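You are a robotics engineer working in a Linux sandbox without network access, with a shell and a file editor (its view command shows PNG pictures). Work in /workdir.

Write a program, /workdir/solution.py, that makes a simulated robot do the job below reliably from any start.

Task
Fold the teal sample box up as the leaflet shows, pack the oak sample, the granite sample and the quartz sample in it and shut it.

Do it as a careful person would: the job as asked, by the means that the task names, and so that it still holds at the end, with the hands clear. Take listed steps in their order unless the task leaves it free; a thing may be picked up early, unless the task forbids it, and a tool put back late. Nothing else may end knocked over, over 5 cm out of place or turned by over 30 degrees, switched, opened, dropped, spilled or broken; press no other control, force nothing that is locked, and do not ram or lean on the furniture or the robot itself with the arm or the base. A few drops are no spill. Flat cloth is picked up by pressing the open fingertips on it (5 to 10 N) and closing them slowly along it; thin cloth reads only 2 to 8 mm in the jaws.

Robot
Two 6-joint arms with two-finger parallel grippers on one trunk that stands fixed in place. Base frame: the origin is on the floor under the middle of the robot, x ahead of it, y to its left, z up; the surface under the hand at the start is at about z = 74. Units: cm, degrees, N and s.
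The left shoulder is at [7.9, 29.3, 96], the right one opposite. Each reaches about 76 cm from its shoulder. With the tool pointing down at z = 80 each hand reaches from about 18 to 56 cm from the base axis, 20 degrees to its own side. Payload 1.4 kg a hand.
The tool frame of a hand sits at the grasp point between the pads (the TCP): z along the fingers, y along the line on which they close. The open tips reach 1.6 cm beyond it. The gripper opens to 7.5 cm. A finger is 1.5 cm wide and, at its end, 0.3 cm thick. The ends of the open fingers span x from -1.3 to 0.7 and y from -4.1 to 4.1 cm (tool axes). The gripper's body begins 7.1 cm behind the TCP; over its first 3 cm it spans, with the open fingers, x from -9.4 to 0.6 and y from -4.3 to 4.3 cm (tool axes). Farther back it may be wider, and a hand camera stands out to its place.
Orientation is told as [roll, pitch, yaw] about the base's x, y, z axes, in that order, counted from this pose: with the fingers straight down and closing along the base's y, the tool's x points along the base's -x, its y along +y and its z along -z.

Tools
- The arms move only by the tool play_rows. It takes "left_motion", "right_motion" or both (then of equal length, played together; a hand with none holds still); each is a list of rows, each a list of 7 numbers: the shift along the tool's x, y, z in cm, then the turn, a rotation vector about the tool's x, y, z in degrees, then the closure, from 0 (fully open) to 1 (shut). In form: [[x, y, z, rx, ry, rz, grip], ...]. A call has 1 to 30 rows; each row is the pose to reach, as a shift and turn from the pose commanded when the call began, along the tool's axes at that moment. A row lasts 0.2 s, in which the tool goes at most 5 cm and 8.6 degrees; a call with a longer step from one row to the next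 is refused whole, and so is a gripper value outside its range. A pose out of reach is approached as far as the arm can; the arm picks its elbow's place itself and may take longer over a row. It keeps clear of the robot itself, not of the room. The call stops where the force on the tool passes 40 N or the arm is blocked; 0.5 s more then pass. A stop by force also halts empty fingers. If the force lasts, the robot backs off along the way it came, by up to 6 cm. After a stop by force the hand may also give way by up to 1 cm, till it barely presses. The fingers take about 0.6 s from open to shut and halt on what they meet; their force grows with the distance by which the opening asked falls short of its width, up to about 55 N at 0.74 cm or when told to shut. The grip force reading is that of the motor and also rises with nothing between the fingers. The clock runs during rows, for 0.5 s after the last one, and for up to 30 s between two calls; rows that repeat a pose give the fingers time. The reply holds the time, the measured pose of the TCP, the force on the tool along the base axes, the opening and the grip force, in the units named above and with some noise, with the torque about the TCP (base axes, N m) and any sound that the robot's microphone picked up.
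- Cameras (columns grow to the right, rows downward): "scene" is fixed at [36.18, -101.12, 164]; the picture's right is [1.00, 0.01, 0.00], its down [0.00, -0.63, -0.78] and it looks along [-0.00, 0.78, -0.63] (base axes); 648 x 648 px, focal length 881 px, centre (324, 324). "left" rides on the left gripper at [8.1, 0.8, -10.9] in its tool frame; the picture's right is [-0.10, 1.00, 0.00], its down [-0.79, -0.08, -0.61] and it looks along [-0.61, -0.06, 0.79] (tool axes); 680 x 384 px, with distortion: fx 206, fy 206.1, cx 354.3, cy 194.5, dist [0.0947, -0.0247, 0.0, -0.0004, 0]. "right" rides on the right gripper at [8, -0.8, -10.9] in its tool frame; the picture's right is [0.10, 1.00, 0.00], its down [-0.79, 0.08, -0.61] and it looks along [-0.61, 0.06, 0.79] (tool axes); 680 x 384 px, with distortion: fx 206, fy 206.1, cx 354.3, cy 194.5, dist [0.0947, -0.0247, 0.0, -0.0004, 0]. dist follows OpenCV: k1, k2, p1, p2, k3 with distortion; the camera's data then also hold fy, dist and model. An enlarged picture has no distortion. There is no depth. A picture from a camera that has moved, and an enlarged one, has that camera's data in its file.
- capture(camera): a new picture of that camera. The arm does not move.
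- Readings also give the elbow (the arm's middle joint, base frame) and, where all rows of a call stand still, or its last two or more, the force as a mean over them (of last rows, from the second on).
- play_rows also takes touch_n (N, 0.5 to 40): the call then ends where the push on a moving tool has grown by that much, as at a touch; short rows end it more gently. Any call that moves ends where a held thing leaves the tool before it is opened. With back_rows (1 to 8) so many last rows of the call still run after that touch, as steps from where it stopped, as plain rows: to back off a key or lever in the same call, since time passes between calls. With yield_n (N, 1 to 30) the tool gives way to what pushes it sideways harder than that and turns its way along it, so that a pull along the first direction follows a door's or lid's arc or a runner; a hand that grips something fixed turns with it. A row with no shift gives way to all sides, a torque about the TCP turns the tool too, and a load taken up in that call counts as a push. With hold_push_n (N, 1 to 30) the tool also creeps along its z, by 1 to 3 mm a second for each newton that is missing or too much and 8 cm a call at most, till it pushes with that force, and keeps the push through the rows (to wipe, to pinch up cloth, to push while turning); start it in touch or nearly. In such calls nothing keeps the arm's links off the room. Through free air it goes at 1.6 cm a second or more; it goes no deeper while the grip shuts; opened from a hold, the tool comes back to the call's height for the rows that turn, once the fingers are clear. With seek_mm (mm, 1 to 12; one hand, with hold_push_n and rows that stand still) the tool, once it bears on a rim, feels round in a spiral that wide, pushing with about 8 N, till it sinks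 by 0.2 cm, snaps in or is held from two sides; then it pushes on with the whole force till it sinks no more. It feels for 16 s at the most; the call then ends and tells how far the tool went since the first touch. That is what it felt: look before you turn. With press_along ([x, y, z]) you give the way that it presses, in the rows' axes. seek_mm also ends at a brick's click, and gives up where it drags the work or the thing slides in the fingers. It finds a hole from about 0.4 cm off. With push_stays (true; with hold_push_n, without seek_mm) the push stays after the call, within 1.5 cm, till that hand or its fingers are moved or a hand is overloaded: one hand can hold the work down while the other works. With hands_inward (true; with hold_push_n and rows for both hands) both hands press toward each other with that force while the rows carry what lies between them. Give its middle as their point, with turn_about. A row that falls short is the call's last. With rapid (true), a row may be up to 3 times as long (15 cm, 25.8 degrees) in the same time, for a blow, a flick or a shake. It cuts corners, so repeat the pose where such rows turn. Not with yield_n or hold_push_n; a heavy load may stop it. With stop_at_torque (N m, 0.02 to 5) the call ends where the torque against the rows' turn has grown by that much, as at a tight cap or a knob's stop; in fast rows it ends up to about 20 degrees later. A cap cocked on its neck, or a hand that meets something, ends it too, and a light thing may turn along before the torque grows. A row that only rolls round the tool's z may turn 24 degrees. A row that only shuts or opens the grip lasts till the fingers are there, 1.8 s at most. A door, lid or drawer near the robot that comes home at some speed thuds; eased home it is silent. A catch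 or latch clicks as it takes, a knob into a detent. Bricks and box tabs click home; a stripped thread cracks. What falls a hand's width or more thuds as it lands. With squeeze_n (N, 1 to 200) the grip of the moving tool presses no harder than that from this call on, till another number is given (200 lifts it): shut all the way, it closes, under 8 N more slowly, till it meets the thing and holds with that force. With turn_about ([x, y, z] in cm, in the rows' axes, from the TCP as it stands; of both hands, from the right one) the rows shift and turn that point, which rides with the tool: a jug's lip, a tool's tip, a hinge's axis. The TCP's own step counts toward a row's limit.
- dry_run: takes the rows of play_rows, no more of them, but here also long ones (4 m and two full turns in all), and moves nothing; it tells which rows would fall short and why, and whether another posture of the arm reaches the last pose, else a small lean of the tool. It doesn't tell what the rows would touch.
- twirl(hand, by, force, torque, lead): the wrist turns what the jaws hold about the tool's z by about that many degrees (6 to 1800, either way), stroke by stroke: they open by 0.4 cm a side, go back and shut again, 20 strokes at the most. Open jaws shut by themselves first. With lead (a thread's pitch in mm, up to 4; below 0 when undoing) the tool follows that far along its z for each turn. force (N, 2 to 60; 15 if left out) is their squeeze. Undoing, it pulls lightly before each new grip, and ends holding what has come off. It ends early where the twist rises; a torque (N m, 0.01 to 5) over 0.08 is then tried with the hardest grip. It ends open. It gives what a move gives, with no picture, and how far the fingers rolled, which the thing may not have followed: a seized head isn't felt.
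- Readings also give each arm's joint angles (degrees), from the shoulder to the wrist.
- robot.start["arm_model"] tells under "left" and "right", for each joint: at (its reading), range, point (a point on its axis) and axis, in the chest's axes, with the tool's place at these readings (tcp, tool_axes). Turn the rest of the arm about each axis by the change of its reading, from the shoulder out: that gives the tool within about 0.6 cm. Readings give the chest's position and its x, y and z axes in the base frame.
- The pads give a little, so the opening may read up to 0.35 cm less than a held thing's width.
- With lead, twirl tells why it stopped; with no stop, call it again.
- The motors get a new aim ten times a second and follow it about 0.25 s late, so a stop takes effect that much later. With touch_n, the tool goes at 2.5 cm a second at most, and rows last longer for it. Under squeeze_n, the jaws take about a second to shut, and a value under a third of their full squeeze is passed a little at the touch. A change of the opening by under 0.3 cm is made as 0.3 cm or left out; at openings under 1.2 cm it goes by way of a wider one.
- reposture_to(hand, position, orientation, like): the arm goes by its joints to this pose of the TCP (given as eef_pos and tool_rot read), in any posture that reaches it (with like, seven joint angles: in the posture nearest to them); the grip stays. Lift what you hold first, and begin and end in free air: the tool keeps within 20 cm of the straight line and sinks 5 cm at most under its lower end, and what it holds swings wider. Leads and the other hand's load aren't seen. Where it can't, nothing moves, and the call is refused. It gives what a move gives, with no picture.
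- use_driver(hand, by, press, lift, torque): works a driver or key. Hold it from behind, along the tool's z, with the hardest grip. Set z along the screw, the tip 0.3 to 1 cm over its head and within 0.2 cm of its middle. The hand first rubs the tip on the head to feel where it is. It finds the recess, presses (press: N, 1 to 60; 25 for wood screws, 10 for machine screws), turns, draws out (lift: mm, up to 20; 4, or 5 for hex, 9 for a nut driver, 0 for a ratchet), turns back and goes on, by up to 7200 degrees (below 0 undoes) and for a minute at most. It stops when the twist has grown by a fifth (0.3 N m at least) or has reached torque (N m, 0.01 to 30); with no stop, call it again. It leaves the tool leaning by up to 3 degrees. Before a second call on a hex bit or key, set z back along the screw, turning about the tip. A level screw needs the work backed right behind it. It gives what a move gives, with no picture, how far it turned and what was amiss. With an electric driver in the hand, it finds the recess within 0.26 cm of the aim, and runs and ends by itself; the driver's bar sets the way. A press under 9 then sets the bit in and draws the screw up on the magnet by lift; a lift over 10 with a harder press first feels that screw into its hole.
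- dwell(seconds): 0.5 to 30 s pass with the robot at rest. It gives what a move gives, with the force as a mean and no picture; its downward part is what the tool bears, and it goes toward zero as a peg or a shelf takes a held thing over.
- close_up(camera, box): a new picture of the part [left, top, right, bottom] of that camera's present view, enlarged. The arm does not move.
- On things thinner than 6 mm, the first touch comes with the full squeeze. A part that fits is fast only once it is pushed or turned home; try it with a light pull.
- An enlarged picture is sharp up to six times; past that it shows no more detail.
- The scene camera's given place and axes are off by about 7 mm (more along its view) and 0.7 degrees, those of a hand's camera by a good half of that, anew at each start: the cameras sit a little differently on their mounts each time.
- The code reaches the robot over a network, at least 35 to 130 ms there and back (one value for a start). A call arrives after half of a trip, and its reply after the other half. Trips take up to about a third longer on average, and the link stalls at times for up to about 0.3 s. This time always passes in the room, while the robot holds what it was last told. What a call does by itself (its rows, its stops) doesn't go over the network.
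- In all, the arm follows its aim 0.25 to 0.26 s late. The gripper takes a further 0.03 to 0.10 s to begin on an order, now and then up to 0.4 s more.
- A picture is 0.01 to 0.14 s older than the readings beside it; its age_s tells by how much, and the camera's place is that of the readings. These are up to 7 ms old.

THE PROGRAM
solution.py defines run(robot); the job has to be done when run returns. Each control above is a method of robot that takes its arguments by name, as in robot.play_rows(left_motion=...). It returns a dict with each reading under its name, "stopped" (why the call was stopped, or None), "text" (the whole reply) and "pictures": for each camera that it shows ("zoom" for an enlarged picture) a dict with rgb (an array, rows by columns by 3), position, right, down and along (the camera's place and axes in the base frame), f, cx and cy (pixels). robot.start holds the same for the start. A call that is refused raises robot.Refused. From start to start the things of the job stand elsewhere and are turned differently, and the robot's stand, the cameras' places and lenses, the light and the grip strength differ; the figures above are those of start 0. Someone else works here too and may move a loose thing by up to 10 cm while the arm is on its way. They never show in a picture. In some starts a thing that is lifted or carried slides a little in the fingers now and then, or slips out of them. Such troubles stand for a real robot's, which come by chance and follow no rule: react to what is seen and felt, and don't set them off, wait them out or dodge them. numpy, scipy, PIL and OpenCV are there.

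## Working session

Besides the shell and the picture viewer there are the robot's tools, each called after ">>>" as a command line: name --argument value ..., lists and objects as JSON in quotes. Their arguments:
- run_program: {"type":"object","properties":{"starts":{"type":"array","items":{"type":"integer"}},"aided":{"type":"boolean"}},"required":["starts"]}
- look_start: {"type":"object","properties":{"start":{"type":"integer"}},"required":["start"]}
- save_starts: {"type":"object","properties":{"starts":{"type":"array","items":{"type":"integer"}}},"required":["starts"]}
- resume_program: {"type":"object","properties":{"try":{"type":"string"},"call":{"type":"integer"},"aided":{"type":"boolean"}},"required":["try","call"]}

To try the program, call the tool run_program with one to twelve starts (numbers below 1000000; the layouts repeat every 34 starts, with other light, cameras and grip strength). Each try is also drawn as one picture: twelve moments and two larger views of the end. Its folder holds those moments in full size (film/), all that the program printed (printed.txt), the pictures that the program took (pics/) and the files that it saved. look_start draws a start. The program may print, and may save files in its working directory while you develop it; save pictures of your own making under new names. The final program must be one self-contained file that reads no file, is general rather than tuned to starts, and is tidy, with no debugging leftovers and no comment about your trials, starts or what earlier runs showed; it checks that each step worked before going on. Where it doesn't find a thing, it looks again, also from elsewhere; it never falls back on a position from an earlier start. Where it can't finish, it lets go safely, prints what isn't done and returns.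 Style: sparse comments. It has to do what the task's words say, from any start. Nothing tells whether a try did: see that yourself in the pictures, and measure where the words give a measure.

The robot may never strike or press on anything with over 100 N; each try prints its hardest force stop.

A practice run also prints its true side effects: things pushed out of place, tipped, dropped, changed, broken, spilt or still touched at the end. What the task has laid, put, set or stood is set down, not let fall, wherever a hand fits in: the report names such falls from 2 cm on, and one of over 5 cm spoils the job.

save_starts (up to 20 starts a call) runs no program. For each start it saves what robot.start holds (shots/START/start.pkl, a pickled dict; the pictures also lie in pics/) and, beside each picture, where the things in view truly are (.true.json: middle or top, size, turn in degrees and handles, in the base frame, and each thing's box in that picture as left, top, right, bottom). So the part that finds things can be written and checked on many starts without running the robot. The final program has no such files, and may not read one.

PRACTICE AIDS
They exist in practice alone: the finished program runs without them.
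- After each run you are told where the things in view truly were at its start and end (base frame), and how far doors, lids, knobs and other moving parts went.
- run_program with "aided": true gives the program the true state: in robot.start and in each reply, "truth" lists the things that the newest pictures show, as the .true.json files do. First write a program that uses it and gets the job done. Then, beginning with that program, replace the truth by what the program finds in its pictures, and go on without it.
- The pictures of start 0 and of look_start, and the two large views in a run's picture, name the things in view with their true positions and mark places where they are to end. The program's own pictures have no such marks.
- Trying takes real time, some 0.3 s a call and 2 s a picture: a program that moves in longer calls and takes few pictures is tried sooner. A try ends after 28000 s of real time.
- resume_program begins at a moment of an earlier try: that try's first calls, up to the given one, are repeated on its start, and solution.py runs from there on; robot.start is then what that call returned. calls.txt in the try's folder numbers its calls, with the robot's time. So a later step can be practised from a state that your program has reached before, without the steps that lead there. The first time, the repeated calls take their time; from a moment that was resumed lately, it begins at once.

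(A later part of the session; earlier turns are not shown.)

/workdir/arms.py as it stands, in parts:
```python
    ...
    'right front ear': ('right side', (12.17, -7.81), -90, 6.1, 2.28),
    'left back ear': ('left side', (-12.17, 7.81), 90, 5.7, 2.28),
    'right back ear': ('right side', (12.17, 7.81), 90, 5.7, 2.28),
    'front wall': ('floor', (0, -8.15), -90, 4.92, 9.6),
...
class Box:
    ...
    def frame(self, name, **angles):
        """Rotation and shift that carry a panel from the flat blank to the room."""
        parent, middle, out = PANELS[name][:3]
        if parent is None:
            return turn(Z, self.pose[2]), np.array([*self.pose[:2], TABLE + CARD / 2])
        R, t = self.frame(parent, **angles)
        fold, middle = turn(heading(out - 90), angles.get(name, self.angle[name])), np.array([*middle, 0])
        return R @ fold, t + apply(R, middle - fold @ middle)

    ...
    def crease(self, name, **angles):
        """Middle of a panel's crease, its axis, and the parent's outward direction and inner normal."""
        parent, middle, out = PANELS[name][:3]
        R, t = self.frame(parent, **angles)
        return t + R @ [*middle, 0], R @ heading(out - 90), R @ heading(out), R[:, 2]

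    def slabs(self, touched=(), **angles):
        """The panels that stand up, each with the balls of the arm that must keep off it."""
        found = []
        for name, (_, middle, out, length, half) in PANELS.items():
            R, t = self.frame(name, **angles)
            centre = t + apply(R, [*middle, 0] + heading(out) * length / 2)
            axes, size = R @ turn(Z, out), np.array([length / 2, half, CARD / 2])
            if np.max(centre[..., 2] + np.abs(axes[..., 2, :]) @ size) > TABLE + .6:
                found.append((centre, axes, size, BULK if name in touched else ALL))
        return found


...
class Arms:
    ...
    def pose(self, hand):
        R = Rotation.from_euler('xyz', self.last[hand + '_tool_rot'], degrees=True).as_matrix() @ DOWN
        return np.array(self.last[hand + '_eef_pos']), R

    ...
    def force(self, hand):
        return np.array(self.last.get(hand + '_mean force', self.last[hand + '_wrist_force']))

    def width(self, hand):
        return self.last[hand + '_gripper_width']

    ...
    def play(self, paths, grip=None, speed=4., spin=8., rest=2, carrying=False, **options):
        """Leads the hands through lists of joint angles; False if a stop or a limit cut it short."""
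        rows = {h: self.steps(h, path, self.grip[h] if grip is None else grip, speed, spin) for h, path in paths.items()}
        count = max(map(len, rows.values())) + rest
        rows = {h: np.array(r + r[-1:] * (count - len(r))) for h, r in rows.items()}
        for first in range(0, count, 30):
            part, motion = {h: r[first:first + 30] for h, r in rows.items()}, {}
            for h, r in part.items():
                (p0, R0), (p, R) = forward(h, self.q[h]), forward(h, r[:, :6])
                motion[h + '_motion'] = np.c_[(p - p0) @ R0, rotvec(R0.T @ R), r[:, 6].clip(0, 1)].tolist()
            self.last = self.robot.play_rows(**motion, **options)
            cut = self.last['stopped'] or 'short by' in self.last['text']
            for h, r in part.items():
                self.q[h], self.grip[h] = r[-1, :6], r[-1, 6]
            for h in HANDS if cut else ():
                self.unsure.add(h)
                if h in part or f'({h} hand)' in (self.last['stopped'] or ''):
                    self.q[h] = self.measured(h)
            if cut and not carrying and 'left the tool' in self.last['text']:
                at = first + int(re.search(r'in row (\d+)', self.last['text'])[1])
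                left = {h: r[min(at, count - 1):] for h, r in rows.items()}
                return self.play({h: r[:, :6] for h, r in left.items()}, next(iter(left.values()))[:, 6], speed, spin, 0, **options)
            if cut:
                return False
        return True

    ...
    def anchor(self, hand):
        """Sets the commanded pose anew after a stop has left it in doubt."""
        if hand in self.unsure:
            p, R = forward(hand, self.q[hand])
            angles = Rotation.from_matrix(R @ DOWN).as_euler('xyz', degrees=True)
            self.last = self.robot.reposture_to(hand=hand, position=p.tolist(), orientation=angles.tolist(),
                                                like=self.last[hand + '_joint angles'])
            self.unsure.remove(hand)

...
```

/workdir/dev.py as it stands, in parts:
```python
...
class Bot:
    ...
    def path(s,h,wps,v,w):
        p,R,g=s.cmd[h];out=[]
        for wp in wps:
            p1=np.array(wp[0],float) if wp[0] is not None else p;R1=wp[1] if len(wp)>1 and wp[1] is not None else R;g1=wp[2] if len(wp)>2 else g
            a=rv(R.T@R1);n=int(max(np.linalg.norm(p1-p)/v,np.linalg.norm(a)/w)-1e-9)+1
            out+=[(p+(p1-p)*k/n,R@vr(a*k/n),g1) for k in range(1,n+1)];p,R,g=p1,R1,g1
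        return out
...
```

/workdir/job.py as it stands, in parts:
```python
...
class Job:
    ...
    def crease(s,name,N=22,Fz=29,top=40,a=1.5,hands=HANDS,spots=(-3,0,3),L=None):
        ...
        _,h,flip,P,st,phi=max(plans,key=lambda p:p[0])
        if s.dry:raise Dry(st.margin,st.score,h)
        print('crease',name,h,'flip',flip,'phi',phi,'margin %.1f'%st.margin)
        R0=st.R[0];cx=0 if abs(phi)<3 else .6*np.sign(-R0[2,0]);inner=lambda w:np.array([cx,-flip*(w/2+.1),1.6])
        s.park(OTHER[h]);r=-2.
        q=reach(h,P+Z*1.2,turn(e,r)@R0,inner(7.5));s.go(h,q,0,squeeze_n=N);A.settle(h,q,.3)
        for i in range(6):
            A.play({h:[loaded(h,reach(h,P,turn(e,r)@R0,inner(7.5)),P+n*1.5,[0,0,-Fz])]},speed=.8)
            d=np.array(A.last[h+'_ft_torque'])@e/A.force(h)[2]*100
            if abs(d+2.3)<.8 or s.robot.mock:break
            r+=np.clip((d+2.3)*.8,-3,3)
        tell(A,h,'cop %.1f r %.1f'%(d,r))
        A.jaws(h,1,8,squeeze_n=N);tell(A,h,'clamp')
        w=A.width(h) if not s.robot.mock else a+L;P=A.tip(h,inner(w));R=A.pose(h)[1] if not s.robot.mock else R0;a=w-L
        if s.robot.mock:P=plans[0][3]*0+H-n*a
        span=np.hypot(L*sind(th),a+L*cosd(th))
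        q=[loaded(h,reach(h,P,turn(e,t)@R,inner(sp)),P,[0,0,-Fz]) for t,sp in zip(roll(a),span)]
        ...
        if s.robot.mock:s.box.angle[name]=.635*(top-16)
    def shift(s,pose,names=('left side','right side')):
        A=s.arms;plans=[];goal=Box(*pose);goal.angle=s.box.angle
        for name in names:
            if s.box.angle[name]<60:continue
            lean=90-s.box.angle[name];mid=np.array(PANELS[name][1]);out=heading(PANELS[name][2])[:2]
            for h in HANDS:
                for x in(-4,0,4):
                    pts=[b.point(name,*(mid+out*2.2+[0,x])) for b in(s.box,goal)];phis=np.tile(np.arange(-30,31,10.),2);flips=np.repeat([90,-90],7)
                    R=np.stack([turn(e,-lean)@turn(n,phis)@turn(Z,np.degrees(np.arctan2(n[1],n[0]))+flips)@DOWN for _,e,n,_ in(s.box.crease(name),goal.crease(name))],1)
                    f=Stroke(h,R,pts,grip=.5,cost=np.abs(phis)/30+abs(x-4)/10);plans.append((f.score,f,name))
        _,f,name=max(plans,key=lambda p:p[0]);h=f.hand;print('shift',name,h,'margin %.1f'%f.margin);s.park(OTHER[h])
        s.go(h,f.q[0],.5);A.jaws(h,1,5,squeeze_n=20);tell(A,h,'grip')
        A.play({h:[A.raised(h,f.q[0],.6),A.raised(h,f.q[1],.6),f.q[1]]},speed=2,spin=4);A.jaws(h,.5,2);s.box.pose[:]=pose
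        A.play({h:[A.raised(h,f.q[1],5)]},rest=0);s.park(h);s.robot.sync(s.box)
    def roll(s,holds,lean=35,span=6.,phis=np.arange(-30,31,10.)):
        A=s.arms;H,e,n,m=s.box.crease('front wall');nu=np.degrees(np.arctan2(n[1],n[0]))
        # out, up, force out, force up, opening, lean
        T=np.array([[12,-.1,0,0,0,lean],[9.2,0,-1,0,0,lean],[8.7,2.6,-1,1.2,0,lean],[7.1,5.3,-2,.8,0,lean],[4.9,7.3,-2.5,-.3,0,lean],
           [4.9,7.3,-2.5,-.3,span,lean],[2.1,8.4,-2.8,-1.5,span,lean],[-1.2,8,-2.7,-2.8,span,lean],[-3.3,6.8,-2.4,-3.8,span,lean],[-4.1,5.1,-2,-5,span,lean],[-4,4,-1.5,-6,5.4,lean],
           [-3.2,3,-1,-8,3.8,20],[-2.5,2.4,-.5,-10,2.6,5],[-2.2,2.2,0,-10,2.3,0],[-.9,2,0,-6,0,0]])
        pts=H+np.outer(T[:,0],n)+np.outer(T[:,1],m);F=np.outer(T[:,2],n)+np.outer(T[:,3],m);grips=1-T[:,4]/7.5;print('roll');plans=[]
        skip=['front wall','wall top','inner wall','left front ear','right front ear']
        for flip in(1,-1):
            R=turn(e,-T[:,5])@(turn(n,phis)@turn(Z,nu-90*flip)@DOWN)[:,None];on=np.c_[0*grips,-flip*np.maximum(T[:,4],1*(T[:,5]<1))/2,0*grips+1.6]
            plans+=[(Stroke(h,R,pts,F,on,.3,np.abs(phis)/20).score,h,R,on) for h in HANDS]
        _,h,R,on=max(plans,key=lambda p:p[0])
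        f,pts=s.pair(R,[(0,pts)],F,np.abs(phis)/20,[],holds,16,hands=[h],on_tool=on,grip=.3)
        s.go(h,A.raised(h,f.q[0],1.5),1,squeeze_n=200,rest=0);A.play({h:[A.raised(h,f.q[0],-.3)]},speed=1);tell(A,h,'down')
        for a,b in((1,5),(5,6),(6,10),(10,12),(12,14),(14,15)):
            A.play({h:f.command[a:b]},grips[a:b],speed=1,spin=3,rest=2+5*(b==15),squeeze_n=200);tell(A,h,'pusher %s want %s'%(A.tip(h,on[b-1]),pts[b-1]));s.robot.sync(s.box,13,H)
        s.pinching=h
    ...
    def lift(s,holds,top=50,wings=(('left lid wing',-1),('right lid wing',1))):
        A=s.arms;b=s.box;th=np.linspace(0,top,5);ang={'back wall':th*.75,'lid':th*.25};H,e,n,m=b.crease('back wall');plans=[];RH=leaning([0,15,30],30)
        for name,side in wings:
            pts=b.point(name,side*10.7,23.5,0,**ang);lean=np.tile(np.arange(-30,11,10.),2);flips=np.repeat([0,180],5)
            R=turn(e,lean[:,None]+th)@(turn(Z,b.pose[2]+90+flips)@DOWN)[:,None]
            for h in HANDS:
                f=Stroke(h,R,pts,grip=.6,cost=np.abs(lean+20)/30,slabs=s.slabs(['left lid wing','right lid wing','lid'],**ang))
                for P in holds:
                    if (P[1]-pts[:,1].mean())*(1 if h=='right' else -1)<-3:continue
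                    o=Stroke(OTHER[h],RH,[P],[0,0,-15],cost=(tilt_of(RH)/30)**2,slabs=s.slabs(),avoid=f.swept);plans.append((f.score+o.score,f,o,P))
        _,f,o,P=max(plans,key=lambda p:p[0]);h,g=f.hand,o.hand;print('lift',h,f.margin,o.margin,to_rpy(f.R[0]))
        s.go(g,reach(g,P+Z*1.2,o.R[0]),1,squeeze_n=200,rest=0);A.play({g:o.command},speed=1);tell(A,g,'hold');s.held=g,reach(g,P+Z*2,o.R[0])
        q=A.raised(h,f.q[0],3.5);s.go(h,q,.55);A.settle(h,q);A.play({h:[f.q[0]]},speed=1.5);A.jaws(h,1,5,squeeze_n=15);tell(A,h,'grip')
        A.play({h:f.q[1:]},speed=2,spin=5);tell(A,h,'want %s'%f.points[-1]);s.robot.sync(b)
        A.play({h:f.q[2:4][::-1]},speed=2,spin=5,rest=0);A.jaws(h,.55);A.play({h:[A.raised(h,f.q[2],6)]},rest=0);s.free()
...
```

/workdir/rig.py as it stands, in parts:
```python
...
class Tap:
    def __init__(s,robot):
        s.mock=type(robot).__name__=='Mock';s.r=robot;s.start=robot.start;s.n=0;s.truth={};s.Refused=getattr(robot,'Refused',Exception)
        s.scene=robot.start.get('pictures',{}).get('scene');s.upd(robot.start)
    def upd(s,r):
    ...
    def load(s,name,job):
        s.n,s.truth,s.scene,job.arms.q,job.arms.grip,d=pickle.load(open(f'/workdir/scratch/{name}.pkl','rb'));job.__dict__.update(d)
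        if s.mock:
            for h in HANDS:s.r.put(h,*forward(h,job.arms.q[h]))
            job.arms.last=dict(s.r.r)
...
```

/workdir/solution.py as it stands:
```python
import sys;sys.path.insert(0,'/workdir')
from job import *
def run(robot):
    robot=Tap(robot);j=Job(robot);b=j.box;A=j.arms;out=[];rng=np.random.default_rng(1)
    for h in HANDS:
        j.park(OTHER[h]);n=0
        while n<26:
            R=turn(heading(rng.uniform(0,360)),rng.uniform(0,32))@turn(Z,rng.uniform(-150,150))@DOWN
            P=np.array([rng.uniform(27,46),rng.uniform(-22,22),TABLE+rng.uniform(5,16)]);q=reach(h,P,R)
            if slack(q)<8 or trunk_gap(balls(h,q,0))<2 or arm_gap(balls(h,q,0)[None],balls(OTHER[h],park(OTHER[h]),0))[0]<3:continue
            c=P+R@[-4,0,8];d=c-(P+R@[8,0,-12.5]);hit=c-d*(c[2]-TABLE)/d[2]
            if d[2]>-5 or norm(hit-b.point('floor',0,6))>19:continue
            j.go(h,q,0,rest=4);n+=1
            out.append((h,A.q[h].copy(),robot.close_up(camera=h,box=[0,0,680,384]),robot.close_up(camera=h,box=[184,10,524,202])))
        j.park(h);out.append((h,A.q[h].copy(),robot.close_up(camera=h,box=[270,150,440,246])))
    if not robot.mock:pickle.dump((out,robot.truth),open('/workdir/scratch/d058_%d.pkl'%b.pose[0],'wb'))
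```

View /workdir/scratch/m.png

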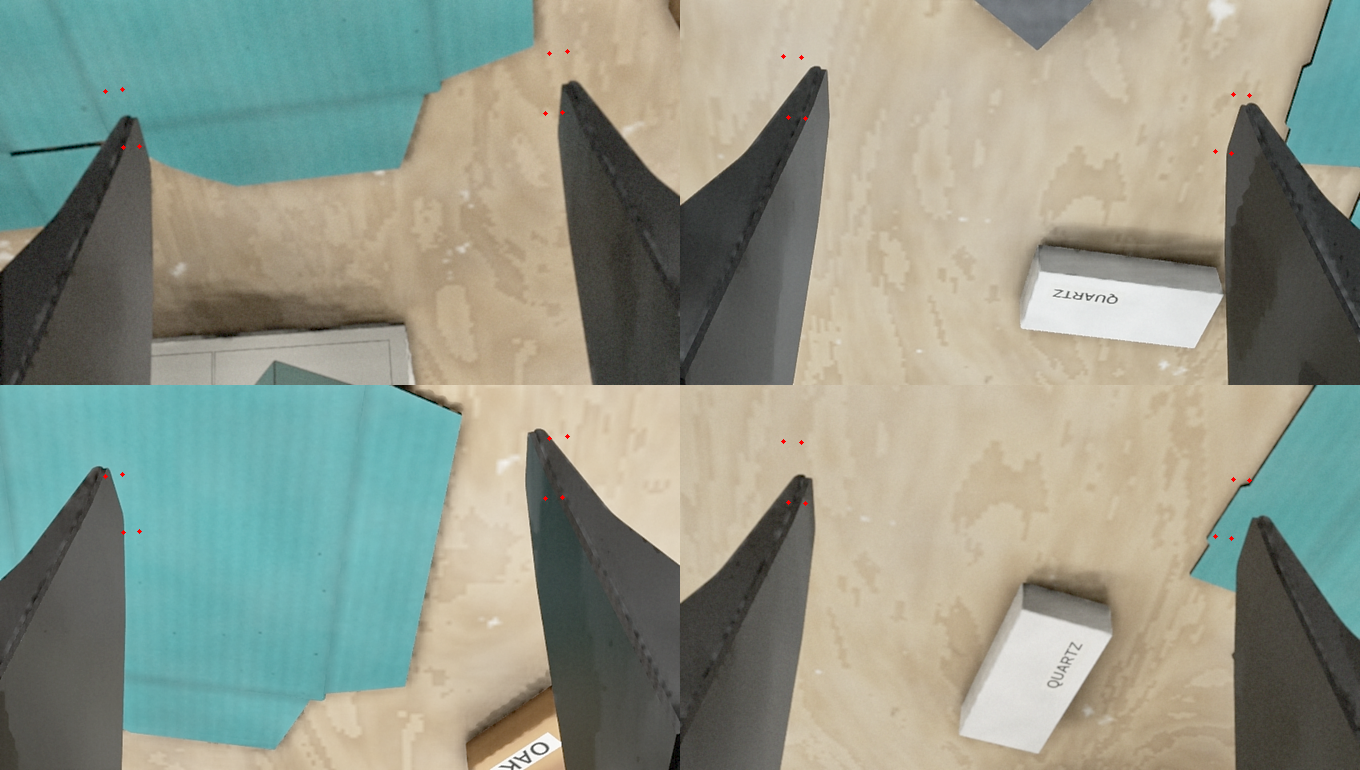

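```bash
cd /workdir && mkdir -p old && cp core.py arms.py job.py rig.py sight.py old/ && cat > core.py <<'E'
import re

import cv2
import numpy as np
from scipy.ndimage import gaussian_filter1d
from scipy.optimize import minimize
from scipy.spatial.transform import Rotation

X, Y, Z = np.eye(3)
DOWN = np.diag([-1., 1., -1.])
TABLE = 74.0


class Trouble(Exception):
    pass


def dot(a, b):
    return (a * b).sum(-1)


def norm(a):
    return np.linalg.norm(a, axis=-1)


def apply(R, v):
    return (R @ np.asarray(v, float)[..., None])[..., 0]


def sind(a):
    return np.sin(np.radians(a))


def cosd(a):
    return np.cos(np.radians(a))


def turn(axis, degrees=1):
    w = np.asarray(axis, float) * np.asarray(degrees, float)[..., None]
    return Rotation.from_rotvec(w.reshape(-1, 3), degrees=True).as_matrix().reshape(w.shape + (3,))


def rotvec(R):
    return Rotation.from_matrix(R).as_rotvec(degrees=True)


def heading(degrees):
    return np.stack([cosd(degrees), sind(degrees), 0. * np.asarray(degrees)], -1)


def bearing(v):
    return np.degrees(np.arctan2(v[..., 1], v[..., 0]))


def wrap(degrees):
    return (degrees + 180) % 360 - 180


def grid(*ranges):
    return np.stack(np.meshgrid(*ranges, indexing='ij'), -1).reshape(-1, len(ranges)).astype(float)


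# ---- The arms

LINKS = 2.0, 26.4, 25.22, 7.35
WRIST = np.array([-4.4, 0, -16.63])
Q_MIN = np.array([-140, -88, 0, -74, -88, -118])
Q_MAX = np.array([140, 118, 161, 101.5, 88, 118])
STIFFNESS = np.radians([8000, 8000, 8000, 1000, 1000, 1000.])
TIP = np.array([0, 0, 1.6])


def row_of_balls(a, b, count, radius):
    return np.c_[np.linspace(a, b, count), np.full(count, radius)]


FINGER = np.vstack([row_of_balls([.05, .15, 1.1], [-.1, 1, -5], 5, .55), row_of_balls([-1.2, .25, .25], [-3.4, .5, -2.1], 3, .5),
                    row_of_balls([-4.8, .7, -3.3], [-8.5, 1, -5.3], 3, .55)])
BODY = np.vstack([row_of_balls([-1.2, s, -8.6], [-7.6, s, -8.6], 3, .7) for s in (3.26, -3.26)]
                 + [row_of_balls([-4.4, 0, -10], [-4.4, 0, -17], 3, .8), row_of_balls([10.4, 0, -8.6], [1, 0, -12.5], 4, .75)])
RADII = np.r_[FINGER[:, 3], FINGER[:, 3], BODY[:, 3], 3.7, 3.8, 5, [3.3] * 6]
ALL = np.ones(len(RADII), bool)
BULK = ~np.isin(np.arange(len(RADII)), [i + first for i in (0, 1, 2, 5) for first in (0, len(FINGER))])
OUTLINE = np.array([[x, side * (.22 + .2 * h), -h] for h in np.arange(0, 4.4, .25) for x in (.65, -.6 - .93 * h) for side in (1, -1)])


class Linkage:
    def __init__(self, shoulder):
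        self.shoulder = np.array(shoulder, float)

    def inverse(self, p, R):
        """Joint angles for tool poses; a negative elbow angle means out of reach."""
        off, upper, fore, short = LINKS
        w = p + R @ WRIST - self.shoulder
        a = bearing(w)
        out, side, z = heading(a), heading(a + 90), R[..., 2]
        t = np.arctan2(dot(z, out), z[..., 2]) % (2 * np.pi)
        axis = np.cross(out * np.sin(t)[..., None] + Z * np.cos(t)[..., None], side)
        r, h = dot(w, out) - short * np.sin(t) - off, w[..., 2] - short * np.cos(t)
        c = (r * r + h * h - upper ** 2 - fore ** 2) / (2 * upper * fore)
        b = np.arccos(np.clip(c, -1, 1))
        s = np.arctan2(r, h) - np.arctan2(fore * np.sin(b), upper + fore * np.cos(b))
        return np.degrees(np.stack([np.radians(a), s, b - np.maximum(c - 1, 0), t - s - b, -np.arcsin(np.clip(dot(z, side), -1, 1)),
                                    np.arctan2(dot(R[..., 1], axis), -dot(R[..., 0], axis))], -1))

    def chain(self, q):
        """Tool position and rotation, and the joints' points and axes."""
        off, upper, fore, short = LINKS
        out, side = heading(q[..., 0]), heading(q[..., 0] + 90)
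        pitch = np.cumsum(q[..., 1:4], -1)[..., None]
        d = out[..., None, :] * sind(pitch) + Z * cosd(pitch)
        root = self.shoulder + off * out
        elbow = root + upper * d[..., 0, :]
        bend = elbow + fore * d[..., 1, :]
        wrist = bend + short * d[..., 2, :]
        axis = np.cross(d[..., 2, :], side)
        z = d[..., 2, :] * cosd(q[..., 4:5]) - side * sind(q[..., 4:5])
        w, c, s = np.cross(z, axis), cosd(q[..., 5:]), sind(q[..., 5:])
        R = np.stack([-axis * c - w * s, axis * s - w * c, z], -1)
        points = np.stack([self.shoulder + 0 * out, root, elbow, bend, wrist, wrist], -2)
        return wrist - R @ WRIST, R, points, np.stack([Z + 0 * out, side, side, side, -axis, z], -2)

    def forward(self, q):
        return self.chain(q)[:2]

    def reach(self, point, R, on_tool=TIP):
        return self.inverse(point - apply(R, on_tool), R)

    def loaded(self, q, point, force):
        """The command that makes the soft arm exert a force at a point while it stands at q."""
        _, _, points, axes = self.chain(q)
        torque = np.cross(np.asarray(point)[..., None, :] - points, np.asarray(force, float)[..., None, :])
        return q + dot(torque, axes) / STIFFNESS

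    def balls(self, q, grip):
        p, R, points, axes = self.chain(q)
        finger = FINGER[:, :3] + 3.75 * (1 - grip) * Y
        on_tool = np.vstack([finger, finger * [1, -1, 1], BODY[:, :3]])
        elbow, bend, wrist = (points[..., i, :] for i in (2, 3, 4))
        arm = [wrist - 6.37 * axes[..., 4, :], wrist - 1.69 * axes[..., 4, :], bend]
        arm += [elbow + (bend - elbow) * s for s in np.linspace(0, .85, 6)]
        return np.concatenate([p[..., None, :] + on_tool @ np.swapaxes(R, -1, -2), np.stack(arm, -2)], -2)


def camera_pose(picture):
    axes = np.c_[picture['right'], picture['down'], picture['along']]
    return np.array(picture['position'], float), Rotation.from_matrix(axes).as_matrix()


class Arm(Linkage):
    """An arm as it truly stands; `nominal` is the arm that the motors read and are told."""

    def __init__(self, name, start):
        self.name, self.side = name, 1 if name == 'left' else -1
        self.nominal = Linkage([6, 30 * self.side, 96])
        self.errors = np.zeros(15)
        self.read(start)
        (p, R), (at, axes) = self.nominal.forward(self.reading), camera_pose(start['pictures'][name])
        self.mount = (at - p) @ R, R.T @ axes
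        self.q, self.grip, self.unsure = self.now, float(np.clip(1 - self.width / 7.5, 0, 1)), False
        self.parked = self.inverse(np.array([32, 29 * self.side, 97.]), DOWN)

    offset = property(lambda self: self.errors[:6])
    shoulder = property(lambda self: self.nominal.shoulder + self.errors[6:9])
    now = property(lambda self: self.reading + self.offset)

    def read(self, reply):
        value = lambda key: reply[f'{self.name}_{key}']
        R = Rotation.from_euler('xyz', value('tool_rot'), degrees=True).as_matrix() @ DOWN
        self.reading = self.nominal.inverse(np.array(value('eef_pos')), R)
        self.force = np.array(reply.get(self.name + '_mean force', value('wrist_force')))
        self.torque, self.width, self.joints = np.array(value('ft_torque')), value('gripper_width'), value('joint angles')

    def tip(self, on_tool=TIP, q=None):
        p, R = self.forward(self.now if q is None else q)
        return p + apply(R, on_tool)

    def lens(self):
        """The camera's pose on the tool."""
        return self.mount[0] + self.errors[9:12], turn(self.errors[12:]) @ self.mount[1]

    def told(self, q, grip):
        return self.nominal.balls(q - self.offset, grip)

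    def slack(self, q):
        room = np.minimum(q - self.offset - Q_MIN, Q_MAX - q + self.offset)
        room[..., 2] = (room[..., 2] - 12) / 2
        return room.min(-1)

    def raised(self, q, height):
        p, R = self.forward(q)
        for back in (0, 2, 4, 7):
            for rise in (height, .7 * height):
                up = self.inverse(p + Z * rise - back * heading(q[0]), R)
                if self.slack(up) > 0:
                    return up
        return q


def trunk_gap(B):
    return (np.hypot(np.maximum(B[..., 0] - 19.87, 0), np.maximum(np.abs(B[..., 2] - 83.9) - 4.25, 0)) - RADII + .67).min(-1)


def arm_gap(A, B):
    """Least gap between each set of balls in A and all the sets in B."""
    B, radii = B.reshape(-1, 3), np.tile(RADII, B.size // 3 // len(RADII))
    square = dot(A, A)[..., None] + dot(B, B) - 2 * A @ B.T
    return ((np.sqrt(np.maximum(square, 0)) - radii).min(-1) - RADII).min(-1)


def room_gap(B, slabs):
    gap = (B[..., 2] - TABLE - RADII)[..., BULK].min(-1)
    for centre, axes, size, which in slabs:
        d = np.abs((B[..., which, :] - centre[..., None, :]) @ axes) - size
        gap = np.minimum(gap, (norm(np.maximum(d, 0)) + np.minimum(d.max(-1), 0) - RADII[which]).min(-1))
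    return gap
E
cat > box.py <<'E'
from core import *

# ---- The box: u runs to its right, v toward its lid

CARD = 0.3
# name: parent, middle of the crease and outward heading on the flat blank, length, half the extent along the crease
PANELS = {
    'floor': (None, (0, -8.15), 90, 16.3, 9.65),
    'left side': ('floor', (-9.65, 0), 180, 4.95, 7.81),
    'right side': ('floor', (9.65, 0), 0, 4.95, 7.81),
    'left front ear': ('left side', (-12.2, -7.81), -90, 6.05, 2.22),
    'right front ear': ('right side', (12.2, -7.81), -90, 6.05, 2.22),
    'left back ear': ('left side', (-12.2, 7.81), 90, 5.65, 2.22),
    'right back ear': ('right side', (12.2, 7.81), 90, 5.65, 2.22),
    'front wall': ('floor', (0, -8.15), -90, 4.92, 9.8),
    'wall top': ('front wall', (0, -13.07), -90, .68, 9.4),
    'inner wall': ('wall top', (0, -13.75), -90, 4.8, 9.3),
    'back wall': ('floor', (0, 8.15), 90, 4.91, 9.65),
    'lid': ('back wall', (0, 13.06), 90, 15.29, 9.21),
    'left wing': ('lid', (-9.21, 21), 180, 4.05, 6.5),
    'right wing': ('lid', (9.21, 21), 0, 4.05, 6.5),
    'flap': ('lid', (0, 28.35), 90, 4.05, 8.4),
}
HINGES = list(PANELS)[1:]
# Convex pieces of the blank's right half
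PIECES = [
    ('floor', [(9.65, -8.15), (9.65, 8.15)]),
    ('front wall', [(9.8, -13.07), (9.8, -8.15)]),
    ('wall top', [(9.42, -13.75), (9.42, -13.07)]),
    ('inner wall', [(9.15, -18.55), (9.42, -13.75)]),
    ('back wall', [(9.68, 8.15), (9.68, 13.06)]),
    ('lid', [(9.21, 13.06), (9.21, 28.35)]),
    ('flap', [(8.68, 28.35), (7.5, 32.4)]),
    ('inner wall', [(3.85, -18.87), (6.85, -18.87), (7.15, -18.55), (3.55, -18.55)]),
    ('right side', [(9.65, -7.81), (14.6, -7.81), (14.6, 7.81), (9.65, 7.81)]),
    ('right front ear', [(10, -13.87), (13.5, -13.87), (14.43, -11.8), (14.43, -7.81), (10, -7.81)]),
    ('right back ear', [(10, 7.81), (14.43, 7.81), (14.43, 11.4), (13.5, 13.45), (10, 13.45)]),
    ('right wing', [(9.21, 13.62), (10.6, 14.2), (11.8, 15.45), (12.7, 16.9), (13.27, 18.1), (13.27, 26.1), (9.21, 27.75)]),
    ('slot', [(3.55, -7.68), (7.15, -7.68), (7.15, -7.32), (3.55, -7.32)]),
]


def lineage(name):
    return [] if name == 'floor' else [name] + lineage(PANELS[name][0])


class Piece:
    """A prism of card, with points along its cut edges."""

    def __init__(self, name, corners):
        self.teal = name != 'slot'
        self.name, half = name if self.teal else 'floor', CARD / 2 + .01 * (not self.teal)
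        a = self.corners = np.c_[corners, np.zeros(len(corners))]
        b = np.roll(a, -1, 0)
        along = (b - a) / norm(b - a)[:, None]
        self.sides, self.middles = np.cross(along, Z), (a + b) / 2
        self.normals, self.offsets = np.vstack([Z, -Z, self.sides]), np.r_[half, half, dot(self.sides, a)]
        counts = np.ceil(norm(b - a) / .6).astype(int)
        rim = np.concatenate([p + np.outer(np.arange(.5, n) / n, q - p) for p, q, n in zip(a, b, counts)])
        self.rim, self.along = np.r_[rim + half * Z, rim - half * Z], np.tile(np.repeat(along, counts, 0), (2, 1))

    def join(self, pieces):
        def covered(points):
            return self.teal & np.any([(points @ p.normals.T < p.offsets).all(-1) for p in pieces if p.teal], 0)
        cut = ~covered(self.rim * [1, 1, 0] + .05 * np.cross(self.along, Z))
        self.rim, self.along = self.rim[cut], self.along[cut]
        self.colours = np.r_[self.teal, self.teal, covered(self.middles + .05 * self.sides)]


def cut_blank():
    pieces = []
    for name, corners in PIECES:
        twin = [(-u, v) for u, v in corners[::-1]]
        if len(corners) == 2:
            pieces.append(Piece(name, corners + twin))
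        else:
            pieces += [Piece(name, corners), Piece(name.replace('right', 'left'), twin)]
    for piece in pieces:
        piece.join(pieces)
    return pieces


BLANK = cut_blank()


class Box:
    def __init__(self, pose, angle=()):
        self.pose, self.angle = np.array(pose, float), {**dict.fromkeys(HINGES, 0.), **dict(angle)}

    def folded(self, angle):
        return Box(self.pose, {**self.angle, **angle})

    def frame(self, name):
        """Rotation and shift that carry a panel from the flat blank to the room."""
        parent, middle, out = PANELS[name][:3]
        if parent is None:
            return turn(Z, self.pose[2]), np.array([*self.pose[:2], TABLE + CARD / 2])
        R, t = self.frame(parent)
        fold, middle = turn(heading(out - 90), self.angle[name]), np.array([*middle, 0])
        return R @ fold, t + apply(R, middle - fold @ middle)

    def point(self, name, u, v, w=0):
        R, t = self.frame(name)
        return t + apply(R, np.stack(np.broadcast_arrays(u, v, w), -1))

    def crease(self, name):
        """Middle of a panel's crease, its axis, and the parent's outward direction and inner normal."""
        parent, middle, out = PANELS[name][:3]
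        R, t = self.frame(parent)
        return t + R @ [*middle, 0], R @ heading(out - 90), R @ heading(out), R[:, 2]

    def corners(self, names=PANELS):
        return np.concatenate([self.point(p.name, *p.corners.T) for p in BLANK if p.name in names])

    def slabs(self, touched=(), spared=()):
        """The panels that stand up, each with the balls of the arm that must keep off it."""
        found = []
        for name, (_, middle, out, length, half) in PANELS.items():
            R, t = self.frame(name)
            centre = t + apply(R, [*middle, 0] + heading(out) * length / 2)
            axes, size = R @ turn(Z, out), np.array([length / 2, half, CARD / 2])
            if name not in spared and np.max(centre[..., 2] + np.abs(axes[..., 2, :]) @ size) > TABLE + .6:
                found.append((centre, axes, size, BULK if name in touched else ALL))
        return found
E
cat > sight.py <<'E'
from box import *

# ---- Seeing the box

APEX = np.array([[.45, -3.88, 1.6], [.45, 3.88, 1.6]])
ARM_SPREAD = np.array([.7, .6, .6, 3, 3, 2, 1.2, 1.2, 1, .35, .35, .35, .45, .45, .45])


class View:
    """A picture without distortion and the true pose of its camera."""

    def __init__(self, picture, arm=None):
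        self.rgb, self.f, self.centre = picture['rgb'], picture['f'], np.array([picture['cx'], picture['cy']]) - .5
        self.arm, self.given, self.slip = arm, camera_pose(picture), np.zeros(6)
        self.spread = np.repeat([.08, .2] if arm else [1, .8], 3)
        if arm:
            R = self.given[1] @ arm.mount[1].T
            self.reading = arm.nominal.inverse(self.given[0] - R @ arm.mount[0], R)
        self.place()
        self.smooth = cv2.GaussianBlur(self.rgb.astype(np.float32), (0, 0), .7)
        self.light = self.smooth.sum(-1)
        tint = self.smooth @ np.float32([-2, 1, 1]) / (self.light + 12)
        usual = np.median(self.light[tint > .3]) if (tint > .3).mean() > .01 else np.median(self.light) / 2
        self.teal = np.clip(tint / .4, -.3, 1)
        scale = self.f / (18 if arm else self.at[2] - TABLE + 30)
        dark = cv2.morphologyEx(((self.light < .6 * usual) & (tint < .18)).astype(np.uint8), cv2.MORPH_OPEN, disc(.6 * scale))
        self.hidden = cv2.dilate(dark, disc(.3 * scale + 3)).astype(np.float32)

    def place(self):
        """Sets the camera's pose; returns how it moves with the arm's errors."""
        (self.at, self.R), moves = self.given, None
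        if self.arm:
            p, R, points, axes = self.arm.chain(self.reading + self.arm.offset)
            at, turned = self.arm.lens()
            self.at, self.R, none = p + R @ at, R @ turned, np.zeros((3, 3))
            moves = np.block([[np.radians(np.cross(axes, self.at - points)).T, np.eye(3), R, none], [axes.T, none, none, R]])
        self.at, self.R = self.at + self.slip[:3], turn(self.slip[3:]) @ self.R
        return moves

    def pixels(self, points):
        d = (points - self.at) @ self.R
        depth = np.maximum(d[..., 2], 1e-3)
        return self.centre + self.f * d[..., :2] / depth[..., None], depth

    def rays(self, pixels):
        return np.concatenate([(pixels - self.centre) / self.f, np.ones(pixels.shape[:-1] + (1,))], -1) @ self.R.T


def disc(size):
    return cv2.getStructuringElement(cv2.MORPH_ELLIPSE, (int(size) | 1,) * 2)


def sample(layer, pixels, outside=0):
    return cv2.remap(layer, pixels.astype(np.float32), None, cv2.INTER_LINEAR, borderValue=outside)


def cast(box, origin, rays, pieces=BLANK, behind=None):
    """Depth and tealness of the box along rays."""
    shape, rays = rays.shape[:-1], rays.reshape(-1, 3).astype(np.float32)
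    depth, teal = (np.full(len(rays), 1e3), np.zeros(len(rays))) if behind is None else (a.ravel().copy() for a in behind)
    for p in pieces:
        R, t = box.frame(p.name)
        normals = (p.normals @ R.T).astype(np.float32)
        speed = normals @ rays.T + 1e-12
        when = (p.offsets - normals @ (origin - t)).astype(np.float32)[:, None] / speed
        enter = np.where(speed < 0, when, 0)
        first = enter.max(0)
        hit = np.flatnonzero((first > 0) & (first < np.where(speed > 0, when, 1e3).min(0)) & (first < depth))
        depth[hit], teal[hit] = first[hit], p.colours[enter[:, hit].argmax(0)]
    return depth.reshape(shape), teal.reshape(shape)


def edges(box, view, span):
    """The cut edges in view: points, their panels, normals, how far off the picture shows them, and how surely."""
    frames = [(p, *box.frame(p.name)) for p in BLANK]
    points = np.concatenate([t + p.rim @ R.T for p, R, t in frames])
    along = np.concatenate([p.along @ R.T for p, R, t in frames])
    names = np.concatenate([[p.name] * len(p.rim) for p in BLANK])
    pixels, depth = view.pixels(points)
    seen = (depth > 3) & (sample(view.hidden, pixels[None], 1)[0] == 0)
    seen &= cast(box, view.at, view.rays(pixels))[0] > depth - .15
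    points, along, names, depth = points[seen], along[seen], names[seen], depth[seen]
    if not len(points):
        return points, names, points, depth, depth, depth
    across = np.cross(along, points - view.at)
    across /= norm(across)[:, None]
    step = np.maximum(span / 8, .5 * depth / view.f)
    pixels = view.pixels(points[:, None] + across[:, None] * (np.arange(-14, 15) * step[:, None])[..., None])[0]
    windows = lambda a: np.lib.stride_tricks.sliding_window_view(a, 13, 1)
    model = gaussian_filter1d(cast(box, view.at, view.rays(pixels[:, 5:-5]))[1], 1.2)[:, 3:-3]
    real = windows(gaussian_filter1d(sample(view.teal, pixels), .8))
    hidden, marked = windows(sample(view.hidden, pixels, 1)).max(-1) > .5, np.ptp(model, axis=1) > .35
    model, real = model - model.mean(-1, keepdims=True), real - real.mean(-1, keepdims=True)
    match = dot(real, model[:, None]) / np.sqrt((dot(real, real) + .03) * (dot(model, model) + .01)[:, None])
    rows, best = np.arange(len(points)), np.argmax(match - hidden - .1 * np.linspace(-1, 1, 17) ** 2, 1).clip(1, 15)
    a, b, c = (match[rows, best + i] for i in (-1, 0, 1))
    offset = (best - 8 + np.clip((c - a) / np.maximum(2 * (2 * b - a - c), 1e-3), -1, 1)) * step
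    due = marked * ~hidden[:, 8] / (1 + (depth / view.f / .12) ** 2)
    return points, names, across, offset, due * np.clip((b - .55) * 4, 0, 1) * ~hidden[rows, best], due


def fit(box, views, spans, loose, shift=2., fingertips=None):
    """Fits the box to the views, and with fingertips the arms' errors too. Returns each panel's share of edges found."""
    arms = list(fingertips or ())
    spread = np.r_[shift, shift, 3 * shift, [loose.get(name, 1e-3) for name in HINGES], np.tile(ARM_SPREAD, len(arms)),
                   np.concatenate([view.spread for view in views])]
    first = 3 + len(HINGES)
    slips = first + 15 * len(arms)
    start = np.r_[box.pose, list(box.angle.values()), np.zeros(len(spread) - first)]
    x = np.concatenate([start[:first], *(arm.errors for arm in arms), *(view.slip for view in views)])
    for span in spans:
        J, offsets, weights, dues, owners = [], [], [], [], []
        for i, view in enumerate(views):
            moves = view.place()
            points, names, across, offset, weight, due = edges(box, view, span)
            about = lambda at: np.radians(np.cross(points - at, across))
            rows = np.zeros((len(points), len(x)))
            rows[:, :3] = np.c_[across[:, :2], about(box.frame('floor')[1])[:, 2]]
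            for k, name in enumerate(HINGES):
                middle, axis = box.crease(name)[:2]
                rows[:, 3 + k] = about(middle) @ axis * np.isin(names, [n for n in HINGES if name in lineage(n)])
            camera = rows[:, slips + 6 * i:slips + 6 * i + 6] = -np.c_[across, about(view.at)]
            if view.arm in arms:
                rows[:, first + 15 * arms.index(view.arm):][:, :15] = camera @ moves
            for collection, part in zip((J, offsets, weights, dues, owners), (rows, offset, weight, due, names)):
                collection.append(part)
        J, offsets, weights, dues, owners = map(np.concatenate, (J, offsets, weights, dues, owners))
        H, g = np.diag(spread ** -2.), (start - x) / spread ** 2
        for k, arm in enumerate(arms):
            at, axes = arm.lens()
            for apex, ray in zip(APEX, fingertips[arm]):
                across = np.cross(np.eye(3), axes @ ray) / .03
                rows = np.zeros((3, len(x)))
                rows[:, first + 15 * k + 9:][:, :6] = np.c_[across, np.radians(np.cross(apex - at, across))]
                H, g = H + rows.T @ rows, g + rows.T @ across @ (apex - at)
        step = 0 * x
        for width in (1, .5, .25, .2, .2):
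            w = weights / (1 + ((offsets - J @ step) / (width * span)) ** 2) / (span / 2) ** 2
            step = np.linalg.solve(H + J.T @ (J * w[:, None]), g + J.T @ (w * offsets))
        x = x + step
        box.pose, box.angle = x[:3], dict(zip(HINGES, x[3:first]))
        for k, arm in enumerate(arms):
            arm.errors = x[first + 15 * k:][:15]
        for i, view in enumerate(views):
            view.slip = x[slips + 6 * i:][:6]
            view.place()
    found = weights * (np.abs(offsets - J @ step) < .15)
    shares = {name: (found[owners == name].sum() + .5) / (dues[owners == name].sum() + 1) for name in PANELS}
    return {**shares, 'all': found.sum() / (dues.sum() + 10)}


def locate(box, views, poses):
    """The poses, best first, in which the box covers most teal."""
    flat = Box([0, 0, 0], box.angle)
    points = np.concatenate([flat.point(p.name, *(.9 * p.rim[::6] + .1 * p.corners.mean(0)).T) for p in BLANK if p.teal])
    points = points @ np.swapaxes(turn(Z, poses[:, 2]), 1, 2) + (poses * [1, 1, 0])[:, None]
    score = sum(sample(cv2.GaussianBlur(np.where(v.hidden, .5, v.teal), (0, 0), 2), v.pixels(points)[0], .5).mean(1) for v in views)
    return poses[np.argsort(-score)]


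def scan(box, views, states):
    """Of the given sets of fold angles, takes the one that looks most like the views."""
    moving = [p for p in BLANK if set(lineage(p.name)) & set(states[0])]
    boxes, misfit = [box.folded(state) for state in states], np.zeros(len(states))
    swept = np.concatenate([b.corners([p.name for p in moving]) for b in boxes[::max(len(boxes) // 20, 1)]])
    for view in views:
        pixels, depth = view.pixels(swept)
        step = max(.17 * view.f / np.median(depth), 1)
        low, high = np.maximum(pixels.min(0) - 5, 0), np.minimum(pixels.max(0) + 5, view.rgb.shape[1::-1])
        if (high - low).min() < 8 * step:
            continue
        pixels = np.stack(np.meshgrid(*(np.arange(a, b, step) for a, b in zip(low, high))), -1)
        real = sample(cv2.GaussianBlur(view.teal.clip(0, 1), (0, 0), step), pixels)
        rays, clear = view.rays(pixels), sample(view.hidden, pixels, 1) == 0
        behind = cast(box, view.at, rays, [p for p in BLANK if p not in moving])
        for i, b in enumerate(boxes):
            misfit[i] += ((cv2.GaussianBlur(cast(b, view.at, rays, moving, behind)[1], (0, 0), 1.1) - real)[clear] ** 2).sum()
    box.angle = boxes[np.argmin(misfit)].angle


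def find_fingertips(views):
    """Rays, in the camera's axes, to the tips of the open fingers, which stay dark in all the views."""
    view = views[0]
    light = np.median([v.light / np.median(v.light) for v in views], 0)
    at, axes = view.arm.mount
    rays = []
    for d in (APEX - at) @ axes:
        (x, y), size = (view.centre + view.f * d[:2] / d[2]).astype(int), int(1.6 * view.f / d[2])
        part = light[y - size:y + size, x - size:x + size]
        dark = part < (np.median(part[:size // 3]) + np.percentile(part[-4:], 10)) / 2
        labels = cv2.connectedComponents(dark.astype(np.uint8))[1]
        rows, columns = np.nonzero(labels == np.bincount(labels[-1][dark[-1]]).argmax())
        top = rows < rows.min() + .08 * view.f / d[2]
        ray = np.r_[([x - size + columns[top].mean(), y - size + rows.min() - .5] - view.centre) / view.f, 1]
        rays.append(ray / norm(ray))
    return rays
E
cat > scratch/t5.py <<'E'
import sys,pickle,time,glob;sys.path.insert(0,'/workdir')
from sight import *
np.set_printoptions(precision=2,suppress=True,linewidth=200)
for f,n in((38,2),(42,9)):
    D,T=pickle.load(open(f'/workdir/scratch/d058_{f}.pkl','rb'));S=pickle.load(open(f'/workdir/shots/{n}/start.pkl','rb'))
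    t=T['teal sample box'];d=np.array(T['lid flap']['centre'])-T['inner wall']['centre'];true=np.array([*t['centre'][:2],bearing(d)-90]);print('true',true)
    for sub in(slice(None),slice(0,None,4),slice(1,None,4)):
        arms={h:Arm(h,S) for h in('left','right')};V=[];tips={};b=Box(true+[1.5,-1,3]);t0=time.time()
        for h,a in arms.items():
            V+=[View(d[2]['pictures']['zoom'],a) for d in D if d[0]==h and len(d)==4][sub]
            tips[a]=find_fingertips([View(d[2]['pictures']['zoom'],a) for d in D if d[0]==h and len(d)==3])
        q=fit(b,V,(4,4,3,2,1.2,.7,.4,.3,.3),{},fingertips={a:[] for a in tips})
        for a in arms.values():
            at,ax=a.lens();r=np.array(tips[a])@ax.T;p=at+r*((1.6-at[2])/r[:,2:]);print('   apex',p[0],p[1],end='')
        print()
        q=fit(b,V,(.5,.4,.3,.3),{},fingertips=tips)
        print(len(V),b.pose,'%.2f'%q['all'],'slip',np.std([v.slip for v in V],0),'%.1f s'%(time.time()-t0))
        for a in arms.values():print('   ',a.errors,a.tip(q=a.nominal.reach(np.array([40,0,75.]),DOWN)+a.offset)-[*(b.pose-true)[:2],0])
E
python scratch/t5.py
```

```text
true [38.    2.9   3.95]
numpy/_core/fromnumeric.py:3860: RuntimeWarning: Mean of empty slice.
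  return _methods._mean(a, axis=axis, dtype=dtype,
numpy/_core/_methods.py:144: RuntimeWarning: invalid value encountered in divide
  ret = ret.dtype.type(ret / rcount)
Traceback (most recent call last):
  File "/workdir/scratch/t5.py", line 11, in <module>
    tips[a]=find_fingertips([View(d[2]['pictures']['zoom'],a) for d in D if d[0]==h and len(d)==3])
            ~~~~~~~~~~~~~~~^^^^^^^^^^^^^^^^^^^^^^^^^^^^^^^^^^^^^^^^^^^^^^^^^^^^^^^^^^^^^^^^^^^^^^^^
  File "/workdir/sight.py", line 190, in find_fingertips
    dark = part < (np.median(part[:size // 3]) + np.percentile(part[-4:], 10)) / 2
                                                 ~~~~~~~~~~~~~^^^^^^^^^^^^^^^
IndexError: index -1 is out of bounds for axis 0 with size 0
```

```bash
cd /workdir && python - <<'E'
s=open('sight.py').read()
s=s.replace("""        (x, y), size = (view.centre + view.f * d[:2] / d[2]).astype(int), int(1.6 * view.f / d[2])
        part = light[y - size:y + size, x - size:x + size]
""","""        size = int(1.5 * view.f / d[2])
        x, y = np.maximum(view.centre + view.f * d[:2] / d[2] - size, 0).astype(int)
        part = light[y:y + 2 * size, x:x + 2 * size]
""").replace("[x - size + columns[top].mean(), y - size + rows.min() - .5]","[x + columns[top].mean(), y + rows.min() - .5]")
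open('sight.py','w').write(s)
E
python scratch/t5.py; cat > scratch/t6.py <<'E'
import sys,pickle;sys.path.insert(0,'/workdir')
from sight import *
np.set_printoptions(precision=2,suppress=True,linewidth=200)
P=[]
for n in range(34):
    S=pickle.load(open(f'/workdir/shots/{n}/start.pkl','rb'))
    for h in('left','right'):
        a=Arm(h,S)
        try:r=np.array(find_fingertips([View(S['pictures'][h],a)]))
        except Exception as e:continue
        xy=r[:,:2]/r[:,2:];k=(xy**2).sum(1,keepdims=True);r=np.c_[xy/(1+.0947*k-.0247*k*k),[1,1]]
        at,ax=a.lens();r=r@ax.T;P.append((at+r*((1.6-at[2])/r[:,2:])).ravel())
P=np.array(P);print(len(P),np.median(P,0),1.48*np.median(abs(P-np.median(P,0)),0))
E
python scratch/t6.py
```

```text
true [38.    2.9   3.95]
   apex [ 0.3  -4.04  1.6 ] [0.24 4.08 1.6 ]   apex [ 0.51 -3.96  1.6 ] [0.48 3.99 1.6 ]
52 [38.9   2.77  4.02] 0.66 slip [0.03 0.04 0.03 0.13 0.1  0.1 ] 9.9 s
    [ 0.44 -0.27  0.34 -1.84  1.81  0.23  0.22  0.21  0.08  0.47 -0.24  0.11  0.03 -0.23 -0.24] [39.77 -0.27 75.15]
    [-0.37  0.34 -0.11 -2.37 -0.82 -0.36 -0.21 -0.26  0.44  0.26 -0.33 -0.56 -0.13  0.35  0.03] [39.71  0.45 75.14]
   apex [ 0.31 -3.98  1.6 ] [0.24 4.13 1.6 ]   apex [ 0.49 -3.91  1.6 ] [0.48 4.01 1.6 ]
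14 [38.8   2.78  3.71] 0.65 slip [0.05 0.03 0.04 0.13 0.11 0.09] 2.5 s
    [ 0.2  -0.23  0.4  -2.01  1.82  0.31  0.16  0.39  0.2   0.39 -0.27  0.18 -0.04 -0.12 -0.31] [39.69 -0.27 75.21]
    [-0.16  0.43  0.05 -2.58 -0.79  0.21 -0.12 -0.44  0.65  0.15 -0.29 -0.44 -0.01  0.41  0.03] [39.77  0.39 75.21]
   apex [ 0.21 -4.07  1.6 ] [0.15 4.1  1.6 ]   apex [ 0.76 -3.83  1.6 ] [0.72 3.88 1.6 ]
14 [38.91  2.76  4.36] 0.64 slip [0.04 0.05 0.03 0.12 0.09 0.11] 2.1 s
    [ 0.51 -0.14  0.48 -1.91  1.78  0.02  0.24  0.15  0.34  0.38 -0.24  0.21  0.05 -0.16 -0.24] [39.73 -0.22 75.26]
    [-0.43  0.16  0.05 -2.22 -0.76 -0.81 -0.22 -0.19  0.54  0.17 -0.35 -0.41 -0.19  0.33 -0.05] [39.66  0.38 75.32]
true [42.9  0.2 -9.4]
   apex [ 0.42 -4.03  1.6 ] [0.41 3.99 1.6 ]   apex [ 0.44 -4.    1.6 ] [0.46 4.02 1.6 ]
52 [42.69 -0.15 -9.34] 0.73 slip [0.04 0.04 0.04 0.14 0.1  0.11] 9.6 s
    [ 0.97 -0.46  0.42  3.69  3.   -0.96  1.5  -0.05 -0.58 -0.14  0.21 -0.54 -0.11  0.22 -0.16] [40.27  1.07 75.06]
    [-0.46  0.26  0.59 -3.38  0.1  -4.23 -1.43  0.02  0.51  0.19 -0.19  0.45  0.6   0.07 -0.07] [39.89  0.4  74.92]
   apex [ 0.63 -4.01  1.6 ] [0.61 3.83 1.6 ]   apex [ 0.27 -4.03  1.6 ] [0.3  4.06 1.6 ]
14 [42.86 -0.18 -9.5 ] 0.73 slip [0.05 0.04 0.04 0.13 0.14 0.12] 2.4 s
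    [ 0.89 -0.01  0.03  3.48  2.97 -0.87  1.38  0.12 -0.28 -0.26  0.18 -0.39 -0.17  0.31 -0.12] [40.08  1.15 75.14]
    [-0.41  0.42  0.02 -2.95  0.16 -4.1  -1.35 -0.17  0.54  0.08 -0.15  0.59  0.7   0.07 -0.  ] [39.85  0.32 75.04]
   apex [ 0.33 -4.03  1.6 ] [0.34 3.98 1.6 ]   apex [ 0.26 -3.79  1.6 ] [0.28 4.28 1.6 ]
14 [42.55 -0.06 -9.38] 0.72 slip [0.04 0.04 0.03 0.13 0.11 0.08] 2.2 s
    [ 0.62 -0.19 -0.09  4.01  2.98 -1.26  1.32  0.26 -0.43 -0.24  0.23 -0.39 -0.    0.24 -0.14] [40.12  1.05 75.21]
    [-0.17  0.3   0.33 -3.11 -0.03 -3.75 -1.26 -0.32  0.67 -0.01 -0.2   0.64  0.51  0.27 -0.17] [40.04  0.22 75.16]
68 [ 0.55 -3.95  1.6   0.54  4.02  1.6 ] [0.36 0.33 0.   0.29 0.33 0.  ]
```

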